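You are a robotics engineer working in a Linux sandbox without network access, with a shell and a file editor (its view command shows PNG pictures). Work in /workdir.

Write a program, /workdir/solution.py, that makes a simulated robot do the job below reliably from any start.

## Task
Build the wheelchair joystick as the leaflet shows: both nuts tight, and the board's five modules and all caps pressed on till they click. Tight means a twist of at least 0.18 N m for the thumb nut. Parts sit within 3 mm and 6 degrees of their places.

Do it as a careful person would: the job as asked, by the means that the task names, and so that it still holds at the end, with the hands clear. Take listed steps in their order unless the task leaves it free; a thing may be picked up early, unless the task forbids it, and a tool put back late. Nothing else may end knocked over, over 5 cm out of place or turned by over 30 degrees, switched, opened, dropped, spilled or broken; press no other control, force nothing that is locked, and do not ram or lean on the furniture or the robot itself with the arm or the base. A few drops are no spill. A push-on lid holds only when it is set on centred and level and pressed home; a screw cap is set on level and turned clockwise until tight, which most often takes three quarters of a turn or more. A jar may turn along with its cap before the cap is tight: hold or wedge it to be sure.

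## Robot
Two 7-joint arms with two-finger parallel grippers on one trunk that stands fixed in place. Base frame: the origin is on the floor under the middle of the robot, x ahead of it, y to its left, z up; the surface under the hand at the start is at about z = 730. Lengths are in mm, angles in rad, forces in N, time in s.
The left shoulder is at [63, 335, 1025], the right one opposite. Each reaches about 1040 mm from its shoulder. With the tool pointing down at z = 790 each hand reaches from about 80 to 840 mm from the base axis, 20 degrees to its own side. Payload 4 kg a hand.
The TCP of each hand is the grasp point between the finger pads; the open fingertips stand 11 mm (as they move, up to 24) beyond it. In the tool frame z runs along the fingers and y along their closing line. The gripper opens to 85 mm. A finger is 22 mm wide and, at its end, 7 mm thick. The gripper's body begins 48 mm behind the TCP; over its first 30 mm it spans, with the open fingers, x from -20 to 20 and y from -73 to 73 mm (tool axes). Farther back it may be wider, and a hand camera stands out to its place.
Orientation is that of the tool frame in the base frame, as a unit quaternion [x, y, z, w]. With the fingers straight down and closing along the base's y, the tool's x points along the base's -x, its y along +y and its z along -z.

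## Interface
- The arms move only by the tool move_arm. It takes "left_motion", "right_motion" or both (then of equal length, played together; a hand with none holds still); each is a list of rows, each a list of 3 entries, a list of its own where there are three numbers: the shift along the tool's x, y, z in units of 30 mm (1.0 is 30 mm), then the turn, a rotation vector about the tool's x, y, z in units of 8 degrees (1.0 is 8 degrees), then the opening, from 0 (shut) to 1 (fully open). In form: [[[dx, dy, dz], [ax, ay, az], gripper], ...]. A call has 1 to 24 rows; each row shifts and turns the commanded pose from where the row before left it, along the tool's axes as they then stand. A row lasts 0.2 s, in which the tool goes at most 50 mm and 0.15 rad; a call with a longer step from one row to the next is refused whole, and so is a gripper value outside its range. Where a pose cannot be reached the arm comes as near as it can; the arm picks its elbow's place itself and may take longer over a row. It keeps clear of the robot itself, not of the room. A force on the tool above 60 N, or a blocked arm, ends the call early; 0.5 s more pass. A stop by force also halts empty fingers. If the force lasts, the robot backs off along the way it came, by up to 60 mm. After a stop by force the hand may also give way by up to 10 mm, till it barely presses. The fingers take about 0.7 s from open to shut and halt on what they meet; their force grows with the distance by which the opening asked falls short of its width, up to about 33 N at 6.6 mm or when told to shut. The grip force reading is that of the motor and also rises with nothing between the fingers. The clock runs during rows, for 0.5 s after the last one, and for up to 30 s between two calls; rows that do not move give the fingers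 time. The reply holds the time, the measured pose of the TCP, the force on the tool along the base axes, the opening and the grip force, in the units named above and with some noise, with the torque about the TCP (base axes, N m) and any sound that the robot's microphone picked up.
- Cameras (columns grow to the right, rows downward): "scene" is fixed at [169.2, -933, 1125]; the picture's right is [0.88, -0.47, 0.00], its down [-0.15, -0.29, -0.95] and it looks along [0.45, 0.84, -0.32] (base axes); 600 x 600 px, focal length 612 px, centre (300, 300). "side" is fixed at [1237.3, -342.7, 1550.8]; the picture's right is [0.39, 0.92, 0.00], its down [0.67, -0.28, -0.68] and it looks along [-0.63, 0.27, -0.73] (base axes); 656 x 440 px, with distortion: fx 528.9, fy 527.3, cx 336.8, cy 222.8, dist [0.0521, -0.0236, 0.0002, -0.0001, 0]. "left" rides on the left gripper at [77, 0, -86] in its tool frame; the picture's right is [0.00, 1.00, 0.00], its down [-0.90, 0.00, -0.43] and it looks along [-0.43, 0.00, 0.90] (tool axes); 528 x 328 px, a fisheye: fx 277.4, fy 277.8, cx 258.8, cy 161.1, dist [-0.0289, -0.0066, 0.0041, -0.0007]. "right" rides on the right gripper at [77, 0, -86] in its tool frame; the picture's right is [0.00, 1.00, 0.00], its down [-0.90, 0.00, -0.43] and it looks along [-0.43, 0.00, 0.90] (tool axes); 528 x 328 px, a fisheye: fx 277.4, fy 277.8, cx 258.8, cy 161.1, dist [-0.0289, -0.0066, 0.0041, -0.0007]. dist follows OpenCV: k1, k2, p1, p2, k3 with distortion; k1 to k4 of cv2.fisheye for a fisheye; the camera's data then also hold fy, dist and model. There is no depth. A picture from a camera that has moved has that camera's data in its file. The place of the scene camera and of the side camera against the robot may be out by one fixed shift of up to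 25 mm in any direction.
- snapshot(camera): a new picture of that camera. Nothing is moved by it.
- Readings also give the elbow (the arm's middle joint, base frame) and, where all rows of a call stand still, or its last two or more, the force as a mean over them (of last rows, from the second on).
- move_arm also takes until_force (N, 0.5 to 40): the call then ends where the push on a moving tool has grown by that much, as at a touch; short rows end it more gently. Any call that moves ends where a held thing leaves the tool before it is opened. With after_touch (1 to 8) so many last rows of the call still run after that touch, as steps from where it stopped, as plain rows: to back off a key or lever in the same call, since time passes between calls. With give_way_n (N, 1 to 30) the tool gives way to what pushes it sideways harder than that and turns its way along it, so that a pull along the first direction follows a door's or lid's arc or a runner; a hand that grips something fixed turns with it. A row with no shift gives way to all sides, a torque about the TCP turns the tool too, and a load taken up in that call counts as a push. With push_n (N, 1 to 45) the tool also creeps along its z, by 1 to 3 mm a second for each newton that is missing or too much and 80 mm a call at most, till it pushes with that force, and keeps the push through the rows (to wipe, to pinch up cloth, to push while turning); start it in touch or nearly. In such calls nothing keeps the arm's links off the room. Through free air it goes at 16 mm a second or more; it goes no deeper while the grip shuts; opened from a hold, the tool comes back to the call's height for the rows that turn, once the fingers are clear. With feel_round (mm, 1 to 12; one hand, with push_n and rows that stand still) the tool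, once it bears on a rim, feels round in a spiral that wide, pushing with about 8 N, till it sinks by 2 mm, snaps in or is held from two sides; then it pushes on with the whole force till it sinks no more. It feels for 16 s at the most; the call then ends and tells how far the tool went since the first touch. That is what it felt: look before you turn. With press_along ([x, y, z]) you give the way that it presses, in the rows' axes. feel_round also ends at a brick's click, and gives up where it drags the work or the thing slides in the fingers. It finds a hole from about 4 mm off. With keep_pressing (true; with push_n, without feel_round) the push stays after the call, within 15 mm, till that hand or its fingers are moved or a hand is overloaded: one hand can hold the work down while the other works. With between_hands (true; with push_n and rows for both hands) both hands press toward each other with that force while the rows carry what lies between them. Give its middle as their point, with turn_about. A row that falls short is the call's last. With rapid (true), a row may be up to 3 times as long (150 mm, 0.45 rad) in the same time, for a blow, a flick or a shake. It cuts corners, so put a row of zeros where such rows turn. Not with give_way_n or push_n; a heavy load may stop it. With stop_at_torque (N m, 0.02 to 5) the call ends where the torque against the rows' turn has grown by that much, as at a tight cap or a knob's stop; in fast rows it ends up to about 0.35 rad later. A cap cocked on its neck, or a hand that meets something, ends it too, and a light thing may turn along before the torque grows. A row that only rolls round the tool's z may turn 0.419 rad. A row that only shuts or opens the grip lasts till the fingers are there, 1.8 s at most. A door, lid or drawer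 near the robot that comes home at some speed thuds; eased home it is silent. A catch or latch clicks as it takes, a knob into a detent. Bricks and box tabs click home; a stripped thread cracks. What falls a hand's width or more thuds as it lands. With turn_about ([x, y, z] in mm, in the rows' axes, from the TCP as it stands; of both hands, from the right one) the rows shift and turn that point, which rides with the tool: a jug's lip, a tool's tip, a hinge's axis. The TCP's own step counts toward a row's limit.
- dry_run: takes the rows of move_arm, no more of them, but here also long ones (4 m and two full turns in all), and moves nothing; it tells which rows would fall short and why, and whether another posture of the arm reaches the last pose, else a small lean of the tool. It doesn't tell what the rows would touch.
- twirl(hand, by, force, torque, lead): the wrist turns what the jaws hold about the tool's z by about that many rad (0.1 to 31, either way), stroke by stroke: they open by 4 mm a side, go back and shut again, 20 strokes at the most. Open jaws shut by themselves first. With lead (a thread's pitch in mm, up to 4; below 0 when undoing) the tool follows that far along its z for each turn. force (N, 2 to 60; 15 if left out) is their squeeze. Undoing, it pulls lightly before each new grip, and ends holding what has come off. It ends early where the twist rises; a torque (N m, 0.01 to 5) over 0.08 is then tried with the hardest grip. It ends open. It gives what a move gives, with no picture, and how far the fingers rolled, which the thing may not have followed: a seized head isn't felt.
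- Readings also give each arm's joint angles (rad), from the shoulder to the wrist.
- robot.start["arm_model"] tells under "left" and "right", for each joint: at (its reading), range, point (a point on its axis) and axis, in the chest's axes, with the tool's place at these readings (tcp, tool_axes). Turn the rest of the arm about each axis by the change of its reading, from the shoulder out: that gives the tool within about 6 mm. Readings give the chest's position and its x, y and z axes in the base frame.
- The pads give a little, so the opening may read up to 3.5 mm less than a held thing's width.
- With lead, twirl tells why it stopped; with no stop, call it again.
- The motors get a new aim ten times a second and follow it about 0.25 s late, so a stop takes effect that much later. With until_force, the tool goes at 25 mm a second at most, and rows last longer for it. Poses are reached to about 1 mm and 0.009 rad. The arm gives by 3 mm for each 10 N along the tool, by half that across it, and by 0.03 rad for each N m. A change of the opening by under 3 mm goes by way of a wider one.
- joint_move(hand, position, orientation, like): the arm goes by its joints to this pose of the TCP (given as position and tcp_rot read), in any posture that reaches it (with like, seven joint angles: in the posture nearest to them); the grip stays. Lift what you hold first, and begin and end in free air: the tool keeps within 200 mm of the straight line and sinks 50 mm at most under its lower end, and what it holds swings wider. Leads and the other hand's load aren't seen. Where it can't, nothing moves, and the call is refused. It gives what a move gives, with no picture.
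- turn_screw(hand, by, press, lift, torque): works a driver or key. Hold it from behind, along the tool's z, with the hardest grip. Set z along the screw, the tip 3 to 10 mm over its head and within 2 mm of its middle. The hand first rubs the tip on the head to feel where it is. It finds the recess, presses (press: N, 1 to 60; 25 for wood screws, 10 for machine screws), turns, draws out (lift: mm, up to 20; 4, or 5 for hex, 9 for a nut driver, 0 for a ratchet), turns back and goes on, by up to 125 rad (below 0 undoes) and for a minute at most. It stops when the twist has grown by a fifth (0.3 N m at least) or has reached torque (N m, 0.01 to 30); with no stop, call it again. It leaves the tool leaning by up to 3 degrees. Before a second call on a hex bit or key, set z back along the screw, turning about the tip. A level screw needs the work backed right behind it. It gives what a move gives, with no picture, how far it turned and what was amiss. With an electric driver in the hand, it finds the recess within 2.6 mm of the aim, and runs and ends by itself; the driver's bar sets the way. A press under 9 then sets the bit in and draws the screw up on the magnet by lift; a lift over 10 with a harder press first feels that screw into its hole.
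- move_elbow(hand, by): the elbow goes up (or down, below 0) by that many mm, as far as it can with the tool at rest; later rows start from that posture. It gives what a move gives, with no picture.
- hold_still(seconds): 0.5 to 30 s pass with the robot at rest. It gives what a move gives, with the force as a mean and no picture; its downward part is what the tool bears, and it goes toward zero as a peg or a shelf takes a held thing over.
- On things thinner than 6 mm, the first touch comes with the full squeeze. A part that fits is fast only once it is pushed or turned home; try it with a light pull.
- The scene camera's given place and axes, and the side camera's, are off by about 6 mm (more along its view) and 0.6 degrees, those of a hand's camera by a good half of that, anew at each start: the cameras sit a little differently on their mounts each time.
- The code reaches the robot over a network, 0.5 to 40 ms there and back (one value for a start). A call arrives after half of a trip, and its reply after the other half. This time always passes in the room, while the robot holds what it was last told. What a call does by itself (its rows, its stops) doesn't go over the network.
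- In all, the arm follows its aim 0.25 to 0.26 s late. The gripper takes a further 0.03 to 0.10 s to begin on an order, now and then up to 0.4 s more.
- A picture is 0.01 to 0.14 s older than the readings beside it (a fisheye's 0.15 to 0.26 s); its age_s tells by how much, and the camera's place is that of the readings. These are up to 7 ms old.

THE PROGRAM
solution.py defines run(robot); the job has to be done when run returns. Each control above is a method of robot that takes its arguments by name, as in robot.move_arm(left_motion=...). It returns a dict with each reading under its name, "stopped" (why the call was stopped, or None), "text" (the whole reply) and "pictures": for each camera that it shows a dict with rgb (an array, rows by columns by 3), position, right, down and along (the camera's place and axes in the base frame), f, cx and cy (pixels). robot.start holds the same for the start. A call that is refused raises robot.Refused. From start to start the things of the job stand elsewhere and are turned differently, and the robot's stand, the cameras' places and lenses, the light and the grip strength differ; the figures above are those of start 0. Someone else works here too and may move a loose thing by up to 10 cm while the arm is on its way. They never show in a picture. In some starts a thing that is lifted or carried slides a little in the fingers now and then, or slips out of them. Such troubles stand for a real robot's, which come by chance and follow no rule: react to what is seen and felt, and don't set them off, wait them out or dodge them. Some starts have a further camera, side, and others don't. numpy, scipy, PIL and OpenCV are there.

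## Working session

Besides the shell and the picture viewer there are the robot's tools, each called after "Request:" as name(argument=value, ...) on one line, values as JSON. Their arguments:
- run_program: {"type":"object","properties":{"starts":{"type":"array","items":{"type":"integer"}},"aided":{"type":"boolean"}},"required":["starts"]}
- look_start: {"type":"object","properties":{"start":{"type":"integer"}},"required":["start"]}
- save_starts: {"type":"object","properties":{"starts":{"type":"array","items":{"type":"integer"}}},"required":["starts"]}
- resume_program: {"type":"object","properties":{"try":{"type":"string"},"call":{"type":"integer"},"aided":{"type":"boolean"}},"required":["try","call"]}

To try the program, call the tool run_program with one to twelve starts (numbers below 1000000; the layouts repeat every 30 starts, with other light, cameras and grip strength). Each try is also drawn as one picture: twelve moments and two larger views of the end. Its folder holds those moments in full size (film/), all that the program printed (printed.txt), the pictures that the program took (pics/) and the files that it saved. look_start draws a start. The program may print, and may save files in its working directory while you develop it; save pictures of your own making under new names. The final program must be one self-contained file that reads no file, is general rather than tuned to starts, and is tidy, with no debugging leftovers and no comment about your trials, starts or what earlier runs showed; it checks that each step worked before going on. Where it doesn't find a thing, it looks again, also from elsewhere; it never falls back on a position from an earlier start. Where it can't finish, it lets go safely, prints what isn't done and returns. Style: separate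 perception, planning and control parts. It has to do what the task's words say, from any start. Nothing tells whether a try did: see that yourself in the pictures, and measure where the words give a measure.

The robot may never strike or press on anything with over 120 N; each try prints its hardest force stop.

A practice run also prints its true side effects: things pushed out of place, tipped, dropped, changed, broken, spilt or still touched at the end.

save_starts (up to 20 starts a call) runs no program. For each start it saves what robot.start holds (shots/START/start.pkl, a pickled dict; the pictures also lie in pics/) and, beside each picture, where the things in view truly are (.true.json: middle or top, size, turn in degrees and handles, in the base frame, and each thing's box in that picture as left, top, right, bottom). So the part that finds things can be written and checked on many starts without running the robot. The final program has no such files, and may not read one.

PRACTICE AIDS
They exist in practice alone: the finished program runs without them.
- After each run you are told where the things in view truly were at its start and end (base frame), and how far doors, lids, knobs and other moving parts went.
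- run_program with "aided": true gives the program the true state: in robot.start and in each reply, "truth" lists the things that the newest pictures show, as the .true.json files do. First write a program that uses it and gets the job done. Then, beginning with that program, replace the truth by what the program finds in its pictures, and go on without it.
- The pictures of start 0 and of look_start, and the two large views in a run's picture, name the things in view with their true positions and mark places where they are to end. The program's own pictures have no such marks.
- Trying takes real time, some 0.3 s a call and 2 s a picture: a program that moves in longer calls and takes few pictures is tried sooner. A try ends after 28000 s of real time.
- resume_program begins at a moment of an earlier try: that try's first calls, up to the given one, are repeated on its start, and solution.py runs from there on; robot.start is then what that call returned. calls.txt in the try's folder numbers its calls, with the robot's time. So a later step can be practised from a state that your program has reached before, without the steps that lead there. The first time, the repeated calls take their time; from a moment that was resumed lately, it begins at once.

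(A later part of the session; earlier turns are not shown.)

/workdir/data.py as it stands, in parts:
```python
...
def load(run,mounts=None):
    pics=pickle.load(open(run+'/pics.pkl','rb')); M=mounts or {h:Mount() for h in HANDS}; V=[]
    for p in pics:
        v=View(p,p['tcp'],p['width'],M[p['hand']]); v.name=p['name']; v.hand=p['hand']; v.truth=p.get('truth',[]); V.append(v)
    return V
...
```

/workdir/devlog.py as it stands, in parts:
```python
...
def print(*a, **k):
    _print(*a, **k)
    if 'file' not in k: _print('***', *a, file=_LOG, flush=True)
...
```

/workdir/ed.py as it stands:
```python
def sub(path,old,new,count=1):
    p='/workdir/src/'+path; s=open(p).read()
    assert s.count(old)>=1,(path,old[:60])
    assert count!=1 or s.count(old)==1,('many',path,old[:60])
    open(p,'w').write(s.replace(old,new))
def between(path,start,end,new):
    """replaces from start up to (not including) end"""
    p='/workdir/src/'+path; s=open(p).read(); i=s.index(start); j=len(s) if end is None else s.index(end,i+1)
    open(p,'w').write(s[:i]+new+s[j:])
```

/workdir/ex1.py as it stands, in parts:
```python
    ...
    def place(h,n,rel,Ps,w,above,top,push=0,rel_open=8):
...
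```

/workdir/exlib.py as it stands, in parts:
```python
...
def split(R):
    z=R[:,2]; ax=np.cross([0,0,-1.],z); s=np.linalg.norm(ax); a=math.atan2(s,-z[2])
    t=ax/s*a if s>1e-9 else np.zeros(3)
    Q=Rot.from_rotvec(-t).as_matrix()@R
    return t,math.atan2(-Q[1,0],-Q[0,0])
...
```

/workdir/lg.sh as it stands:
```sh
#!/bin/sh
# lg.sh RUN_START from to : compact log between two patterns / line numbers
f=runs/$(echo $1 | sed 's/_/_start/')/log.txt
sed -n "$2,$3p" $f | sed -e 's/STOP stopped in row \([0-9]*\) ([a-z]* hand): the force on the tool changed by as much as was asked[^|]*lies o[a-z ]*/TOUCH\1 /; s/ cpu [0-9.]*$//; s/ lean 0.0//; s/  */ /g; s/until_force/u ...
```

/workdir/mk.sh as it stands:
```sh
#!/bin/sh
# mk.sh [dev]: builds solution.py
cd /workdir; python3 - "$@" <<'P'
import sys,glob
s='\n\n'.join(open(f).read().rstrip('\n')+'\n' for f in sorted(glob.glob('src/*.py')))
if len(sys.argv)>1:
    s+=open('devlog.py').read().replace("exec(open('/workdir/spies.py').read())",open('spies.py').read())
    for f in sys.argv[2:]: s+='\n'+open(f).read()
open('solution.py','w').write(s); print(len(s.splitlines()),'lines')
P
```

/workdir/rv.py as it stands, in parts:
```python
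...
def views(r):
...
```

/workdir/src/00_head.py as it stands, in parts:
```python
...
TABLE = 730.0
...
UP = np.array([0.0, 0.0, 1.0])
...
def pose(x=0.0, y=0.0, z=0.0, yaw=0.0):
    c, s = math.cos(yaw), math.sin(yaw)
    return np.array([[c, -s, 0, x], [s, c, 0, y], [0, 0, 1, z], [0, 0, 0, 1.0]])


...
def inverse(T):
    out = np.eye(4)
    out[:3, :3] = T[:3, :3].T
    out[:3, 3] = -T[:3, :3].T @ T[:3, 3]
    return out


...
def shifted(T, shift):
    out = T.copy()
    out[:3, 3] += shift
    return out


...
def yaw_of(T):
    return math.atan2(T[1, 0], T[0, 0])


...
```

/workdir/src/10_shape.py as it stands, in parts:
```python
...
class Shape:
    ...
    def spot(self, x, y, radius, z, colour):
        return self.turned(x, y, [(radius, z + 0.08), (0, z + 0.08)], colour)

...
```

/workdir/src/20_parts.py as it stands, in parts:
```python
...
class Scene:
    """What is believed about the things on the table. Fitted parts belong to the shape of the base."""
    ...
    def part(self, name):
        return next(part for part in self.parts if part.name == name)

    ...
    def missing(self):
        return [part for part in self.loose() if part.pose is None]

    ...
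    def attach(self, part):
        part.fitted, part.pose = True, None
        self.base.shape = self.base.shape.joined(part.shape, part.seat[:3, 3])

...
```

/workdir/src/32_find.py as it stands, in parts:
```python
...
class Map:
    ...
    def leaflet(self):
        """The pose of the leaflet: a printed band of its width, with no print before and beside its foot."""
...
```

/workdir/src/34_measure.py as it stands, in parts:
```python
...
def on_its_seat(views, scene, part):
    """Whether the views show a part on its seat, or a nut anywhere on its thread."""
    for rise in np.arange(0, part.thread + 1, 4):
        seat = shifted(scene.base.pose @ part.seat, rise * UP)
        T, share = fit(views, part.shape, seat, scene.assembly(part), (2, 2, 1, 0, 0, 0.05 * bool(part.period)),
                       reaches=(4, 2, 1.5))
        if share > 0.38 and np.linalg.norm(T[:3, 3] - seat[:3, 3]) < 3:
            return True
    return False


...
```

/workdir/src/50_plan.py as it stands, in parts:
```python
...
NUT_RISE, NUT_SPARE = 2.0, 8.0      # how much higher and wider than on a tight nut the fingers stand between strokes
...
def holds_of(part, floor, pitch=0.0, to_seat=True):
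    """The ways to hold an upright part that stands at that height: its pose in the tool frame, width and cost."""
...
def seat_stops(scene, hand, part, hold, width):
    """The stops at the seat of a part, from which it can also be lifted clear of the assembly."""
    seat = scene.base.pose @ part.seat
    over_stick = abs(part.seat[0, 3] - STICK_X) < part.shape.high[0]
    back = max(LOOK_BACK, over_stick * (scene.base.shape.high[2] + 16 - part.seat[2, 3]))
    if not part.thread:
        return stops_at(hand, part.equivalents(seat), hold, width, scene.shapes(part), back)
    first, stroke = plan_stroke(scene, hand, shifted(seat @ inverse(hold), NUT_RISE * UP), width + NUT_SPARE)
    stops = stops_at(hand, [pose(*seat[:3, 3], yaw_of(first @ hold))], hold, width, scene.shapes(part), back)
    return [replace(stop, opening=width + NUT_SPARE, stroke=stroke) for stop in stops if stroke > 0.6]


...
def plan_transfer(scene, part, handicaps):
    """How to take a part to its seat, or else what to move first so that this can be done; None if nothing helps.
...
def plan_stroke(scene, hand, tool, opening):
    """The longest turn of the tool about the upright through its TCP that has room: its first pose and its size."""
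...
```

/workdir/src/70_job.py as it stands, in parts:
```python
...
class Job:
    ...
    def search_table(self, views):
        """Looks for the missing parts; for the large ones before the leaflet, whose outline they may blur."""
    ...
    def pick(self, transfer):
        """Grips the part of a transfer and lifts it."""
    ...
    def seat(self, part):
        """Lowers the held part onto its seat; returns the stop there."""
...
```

```bash
cd /workdir && python3 - <<'P'
from ed import *
sub('34_measure.py','np.linalg.norm(T[:3, 3] - seat[:3, 3]) < 3:','np.linalg.norm(T[:3, 3] - seat[:3, 3]) < 4:')
P
./lg.sh 025_422 '/Fitted the first thumb/' '/screw_down/' 150 | grep -E ">|\*\*\*|pick.set_op|let_go" | head -40; echo; ./lg.sh 025_422 '/still_there handle /' '/Fitted the handle\./' 150 | grep -v -E "travel|inspect|settle" | head -52
```

```text
*** Fitted the first thumb nut.
 > plan_stroke 1.80
 > plan_stroke 1.80
 > plan_transfer second thumb nut right cost 0.0 open 39.5 
 > locate second thumb nut [498.2 -257.9 730.0] yaw -0.0 moved [6.0 1.3] 
 > review []
 > plan_stroke 1.80
 > plan_stroke 1.80
 > plan_transfer second thumb nut right cost 0.0 open 39.5 
 > still_there second thumb nut True score 0.92 off [0.3 0.3]
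#376 t806 r pick.set_opening r2 p[498.2 -257.7 755.4] e[0.0 0.2 -0.8] y-1.04 w25.6 F[-0.1 0.0 0.1] Tz-0.01 
 > plan_stroke 0.00
*** Setback: the seat of the second thumb nut cannot be reached.
#381 t815 r recover.set_down.let_go.set_opening r2 p[490.3 -260.4 755.6] e[0.4 -0.5 8.3] y-0.53 w39.5 F[-0.1 0.1 0.1] Tz-0.02 
 > plan_stroke 1.80
 > plan_stroke 1.80
 > plan_transfer second thumb nut right cost 0.0 open 39.5 
 > locate second thumb nut [490.8 -260.5 730.0] yaw -0.0 moved [0.8 -0.5] 
 > review []
 > plan_stroke 1.80
 > plan_stroke 1.80
 > plan_transfer second thumb nut right cost 0.0 open 39.5 
 > still_there second thumb nut True score 0.94 off [0.2 -0.1]
#398 t854 r pick.set_opening r2 p[490.7 -260.7 756.4] e[-0.1 -0.2 0.2] y-1.05 w25.8 F[-0.1 0.1 -0.1] Tz0.04 
 > plan_stroke 1.80
 > locate base [648.0 -119.9 730.0] yaw -94.6 moved [-0.1 -0.1] 
 > measure_seat second thumb nut off [0.00 0.00 0.00] [656.1 -18.2 777.5] yaw -94.6
#410 t874 r fit.let_go.set_opening r2 p[655.9 -18.1 810.4] e[-0.3 0.1 3.5] y-1.89 w33.5 F[0.0 0.2 0.4] Tz-0.02 

 > still_there handle True score 0.96 off [0.1 0.2]
#665 t1398 r pick.set_opening r2 p[438.2 -479.7 755.8] e[-0.1 0.0 -0.4] y-2.70 w26.1 F[-0.0 -0.2 -0.0] Tz-0.02 
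#666 t1399 r pick.move r2 p[437.8 -479.8 778.0] e[-0.4 -0.1 0.2] y-2.70 w26.1 F[0.2 0.0 -0.2] Tz0.02 
#668 t1404 PIC 111 right seat.aim.look
 > locate base [647.3 -119.9 730.0] yaw -94.5 moved [-0.4 -0.3] 
 > measure_seat handle off [-0.45 -0.28 -0.00] [651.4 -64.6 810.6] yaw -94.5 lean 0.4
#670 t1409 r seat.advance r3 uf=4 p[651.9 -65.1 868.0] e[0.6 -0.7 0.6] y3.06 w26.1 F[0.2 -0.6 -1.1] Tz-0.01 
#673 t1414 r seat.lower.touch_down.advance r11 uf=2.5 p[651.6 -64.6 843.4] e[0.3 -0.0 3.0] y3.06 w26.1 F[-0.1 -0.8 0.4] Tz-0.02 TOUCH11 's line, as fa
#674 t1415 r seat.lower.push.advance r11 uf=5 p[651.8 -64.5 843.4] e[0.2 0.1 13.0] y3.06 w26.1 F[-0.1 -0.1 0.9] Tz-0.03 TOUCH5 's line, as far along a
#675 t1418 r seat.lower.wiggle_in.press r13 push_n=8 p[652.4 -64.1 843.5] e[0.8 0.5 13.1] y3.07 w26.1 F[-1.1 -1.2 7.8] Tz-0.02 
#676 t1419 r seat.lower.wiggle_in.press r1 p[651.7 -64.2 843.4] e[0.1 0.4 13.0] y3.07 w26.1 F[0.0 0.2 2.2] Tz0.03 
#677 t1421 r seat.move r5 p[651.6 -64.5 845.4] e[-0.5 0.0 -2.0] y3.06 w26.1 F[0.0 0.2 -0.4] Tz0.00 
#678 t1422 r seat.lower.touch_down.advance r3 uf=2.5 p[651.8 -64.6 843.7] e[-0.3 -0.0 3.3] y3.07 w26.1 F[0.5 0.1 0.3] Tz0.04 TOUCH3 's line, as far al
#679 t1424 r seat.lower.push.advance r12 uf=5 p[652.0 -64.4 843.7] e[0.2 0.2 13.3] y3.07 w26.1 F[-0.5 -0.9 0.7] Tz0.00 TOUCH5 's line, as far along as
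#680 t1427 r seat.lower.wiggle_in.press r13 push_n=8 p[653.3 -64.1 843.6] e[1.5 0.5 13.2] y3.06 w26.1 F[-0.3 -0.5 7.9] Tz0.01 
#681 t1427 r seat.lower.wiggle_in.press r1 p[652.4 -64.4 843.7] e[0.6 0.2 13.3] y3.06 w26.1 F[0.3 -0.4 2.0] Tz-0.02 
#682 t1429 r seat.move r5 p[650.7 -63.7 846.0] e[-0.2 0.1 -1.7] y3.06 w26.1 F[0.2 -0.2 -0.4] Tz-0.02 
#683 t1430 r seat.lower.touch_down.advance r3 uf=2.5 p[651.6 -63.8 843.4] e[0.7 0.1 3.0] y3.07 w26.1 F[0.3 -0.9 0.5] Tz0.00 TOUCH3 's line, as far alo
#684 t1432 r seat.lower.push.advance r11 uf=5 p[651.6 -63.9 843.4] e[0.0 -0.1 13.0] y3.07 w26.1 F[0.0 0.2 -0.3] Tz-0.01 TOUCH5 's line, as far along a
#685 t1435 r seat.lower.wiggle_in.press r13 push_n=8 p[652.1 -63.6 843.3] e[0.5 0.2 12.9] y3.07 w26.1 F[-1.4 -1.2 7.7] Tz-0.01 
#686 t1436 r seat.lower.wiggle_in.press r1 p[651.6 -64.3 843.4] e[0.0 -0.5 13.0] y3.07 w26.1 F[0.9 0.7 1.3] Tz0.01 
#687 t1437 r seat.move r5 p[650.2 -64.4 845.6] e[-0.7 0.8 -1.8] y3.07 w26.1 F[-0.2 0.2 -0.1] Tz-0.01 
#688 t1438 r seat.lower.touch_down.advance r3 uf=2.5 p[651.7 -65.4 843.5] e[0.8 -0.1 3.1] y3.06 w26.1 F[-0.3 -0.7 1.1] Tz-0.04 TOUCH3 's line, as far 
#689 t1440 r seat.lower.push.advance r11 uf=5 p[651.6 -65.4 843.5] e[-0.1 0.0 13.1] y3.06 w26.1 F[-0.3 0.6 0.3] Tz0.01 TOUCH5 's line, as far along as
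#690 t1443 r seat.lower.wiggle_in.press r13 push_n=8 p[651.8 -64.4 843.3] e[0.1 1.0 12.9] y3.06 w26.1 F[-2.3 -0.2 8.4] Tz0.01 
#691 t1444 r seat.lower.wiggle_in.press r1 p[651.4 -64.6 843.6] e[-0.3 0.8 13.2] y3.06 w26.1 F[0.6 1.0 1.7] Tz0.01 
#692 t1445 r seat.move r5 p[650.6 -65.2 845.8] e[-0.7 -0.7 -1.8] y3.06 w26.1 F[0.2 0.1 -0.7] Tz-0.01 
#693 t1446 r seat.lower.touch_down.advance r3 uf=2.5 p[651.6 -64.7 843.7] e[0.3 -0.1 3.3] y3.06 w26.1 F[0.0 0.0 -0.2] Tz0.01 TOUCH3 's line, as far al
#694 t1448 r seat.lower.push.advance r12 uf=5 p[651.6 -64.5 843.7] e[0.0 0.2 13.3] y3.06 w26.1 F[0.3 -1.1 0.7] Tz-0.02 TOUCH5 's line, as far along as
#695 t1451 r seat.lower.wiggle_in.press r13 push_n=8 p[652.1 -64.2 843.4] e[0.5 0.5 13.0] y3.06 w26.1 F[-1.1 -0.4 7.8] Tz-0.02 
#696 t1452 r seat.lower.wiggle_in.press r1 p[651.7 -64.4 843.5] e[0.1 0.3 13.1] y3.06 w26.1 F[0.2 0.1 1.2] Tz-0.02 
#697 t1453 r seat.withdraw.move r5 p[650.8 -65.0 869.0] e[-0.8 -0.8 -2.0] y3.06 w26.1 F[-0.1 0.4 -0.4] Tz0.00 
#699 t1456 PIC 112 right seat.aim.look
 > locate base [647.3 -119.8 730.0] yaw -94.5 moved [-0.1 0.1] 
 > measure_seat handle off [-0.10 -0.03 -0.00] [651.6 -64.8 810.6] yaw -94.5 lean 0.1
#701 t1461 r seat.advance r3 uf=4 p[651.3 -65.3 869.3] e[-0.2 -0.5 -0.7] y3.06 w26.1 F[-1.2 0.8 0.0] Tz-0.01 
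#704 t1466 r seat.lower.touch_down.advance r12 uf=2.5 p[652.2 -65.2 843.6] e[0.7 -0.4 3.2] y3.07 w26.1 F[-0.7 -0.6 -0.5] Tz0.02 TOUCH12 's line, as fa
#705 t1468 r seat.lower.push.advance r12 uf=5 p[652.4 -65.0 843.6] e[0.2 0.2 13.2] y3.07 w26.1 F[0.2 0.3 1.8] Tz0.02 TOUCH6 's line, as far along as t
#706 t1471 r seat.lower.wiggle_in.press r13 push_n=8 p[653.1 -64.2 843.4] e[0.9 1.0 13.0] y3.06 w26.1 F[-2.6 0.0 7.6] Tz0.01 
#707 t1471 r seat.lower.wiggle_in.press r1 p[652.5 -64.6 843.7] e[0.3 0.6 13.3] y3.06 w26.1 F[0.6 1.0 2.8] Tz0.00 
#708 t1473 r seat.move r5 p[651.3 -65.4 845.3] e[-1.0 -0.6 -2.4] y3.06 w26.1 F[0.3 -0.2 -0.1] Tz0.02 
#709 t1474 r seat.lower.touch_down.advance r3 uf=2.5 p[652.0 -65.1 843.7] e[-0.3 -0.3 3.3] y3.06 w26.1 F[0.0 -0.2 0.2] Tz-0.01 TOUCH3 's line, as far 
#710 t1476 r seat.lower.push.advance r12 uf=5 p[652.2 -64.9 843.7] e[0.2 0.2 13.3] y3.06 w26.1 F[-0.5 -0.3 -0.1] Tz0.00 TOUCH5 's line, as far along a
#711 t1479 r seat.lower.wiggle_in.press r13 push_n=8 p[653.2 -64.3 843.5] e[1.2 0.8 13.1] y3.06 w26.1 F[-1.6 0.1 7.2] Tz-0.01 
#712 t1480 r seat.lower.wiggle_in.press r1 p[652.7 -64.7 843.5] e[0.7 0.4 13.1] y3.06 w26.1 F[1.0 0.9 1.6] Tz-0.01 
#713 t1481 r seat.move r5 p[650.5 -63.8 845.7] e[-0.6 0.3 -1.8] y3.06 w26.1 F[0.2 -0.6 -0.4] Tz0.01 
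#714 t1482 r seat.lower.touch_down.advance r3 uf=2.5 p[651.3 -63.9 843.6] e[0.2 0.2 3.2] y3.06 w26.1 F[-0.2 -0.2 0.5] Tz-0.01 TOUCH3 's line, as far a
#715 t1484 r seat.lower.push.advance r12 uf=5 p[651.3 -63.9 843.6] e[0.0 0.0 13.2] y3.06 w26.1 F[0.9 -0.8 1.0] Tz0.00 TOUCH5 's line, as far along as 
#716 t1487 r seat.lower.wiggle_in.press r13 push_n=8 p[651.6 -63.7 843.5] e[0.3 0.2 13.1] y3.07 w26.1 F[0.4 -1.7 7.3] Tz0.02 
#717 t1488 r seat.lower.wiggle_in.press r1 p[651.0 -64.0 843.6] e[-0.3 -0.1 13.2] y3.07 w26.1 F[1.2 0.4 2.3] Tz0.02 
#718 t1489 r seat.move r5 p[651.3 -65.7 846.2] e[0.2 -0.2 -1.4] y3.06 w26.1 F[0.1 0.2 -0.5] Tz0.00 
#719 t1491 r seat.lower.touch_down.advance r3 uf=2.5 p[651.7 -65.4 843.6] e[0.6 0.1 3.2] y3.06 w26.1 F[0.3 0.3 1.0] Tz0.01 TOUCH3 's line, as far alon
```

```bash
cd /workdir && export OMP_NUM_THREADS=1 OPENBLAS_NUM_THREADS=1 && python3 - <<'P'
from ed import *
sub('50_plan.py','''    first, stroke = plan_stroke(scene, hand, shifted(seat @ inverse(hold), NUT_RISE * UP), width + NUT_SPARE)
''','''    centred, _, _ = next(holds_of(part, TABLE))
    first, stroke = plan_stroke(scene, hand, shifted(seat @ inverse(centred), NUT_RISE * UP), width + NUT_SPARE)
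''')
P
cat > t69.py <<'P'
exec(open('rv.py').read().split("if __name__")[0])
L=pickle.load(open('tmp/layouts30.pkl','rb'))
for r in sys.argv[1:]:
    V=views(r)[:6]; n=int(r.split('_')[1])%30; t=time.time()
    job=Job.__new__(Job); sc=job.scene=Scene(); job.search_table({'a':V})
    print(r,'cpu %.0f'%(time.time()-t),'leaflet',sc.leaflet.pose[:2,3].round(),round(math.degrees(yaw_of(sc.leaflet.pose)),1),'missing',[p.name for p in sc.missing()],
      'off',[(p.name,round(d)) for p in sc.parts if p.pose is not None and p.name in L[n] and 'nut' not in p.name and (p.name=='handle cap' or 'cap' not in p.name) and (d:=math.dist(p.pose[:2,3],L[n][p.name][:2,3]))>14])
    sc.area=cv2.convexHull(np.float32([p.pose[:2,3] for p in sc.parts if p.pose is not None]))
    for p in sc.parts[1:9]: sc.attach(p)
    tr=plan_transfer(sc,sc.part('cover'),dict(left=0,right=0)); print('   cover',tr and (tr.part.name,tr.hand,round(tr.pick.cost,1),tr.pick.opening,tr.spot and tr.spot.place[:2,3]))
P
(timeout 560 python3 fake.py 2 > tmp/o1.txt 2>&1 &) ; python3 t69.py 025_442 023_82 023_118 025_437 021_161; sleep 45; tail -4 tmp/o1.txt
```

```text
025_442 cpu 15 leaflet [829. -11.] 1.1 missing [] off []
   cover ('cover', 'left', np.float64(1.9), 74, array([590., 120.]))
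023_82 cpu 14 leaflet [828.  -8.] 1.1 missing [] off []
   cover ('cover', 'left', np.float64(1.9), 74, array([530., -20.]))
023_118 cpu 14 leaflet [ 716. -135.] 9.2 missing ['radio module'] off []
   cover ('cover', 'left', 0.0, 74, None)
025_437 cpu 14 leaflet [839. -46.] -2.3 missing [] off []
   cover ('base', 'right', 0.1, 74, array([590.,   0.]))
021_161 cpu 14 leaflet [664. -65.] 2.3 missing [] off []
   cover ('cover', 'left', 0.0, 74, None)
Fitted the handle.
Fitted the handle cap.
The joystick is built.
LAYOUT 2 cpu 67 t 972 snaps 110 lifts 73 bad [] hits {}
```

```bash
cd /workdir && ./mk.sh && rm -rf src_026 && cp -r src src_026 && python3 -c "import solution" && awk 'length>120' solution.py | wc -l && grep -n -E "open\(|pickle|truth" solution.py
```

```text
2425 lines
0
```

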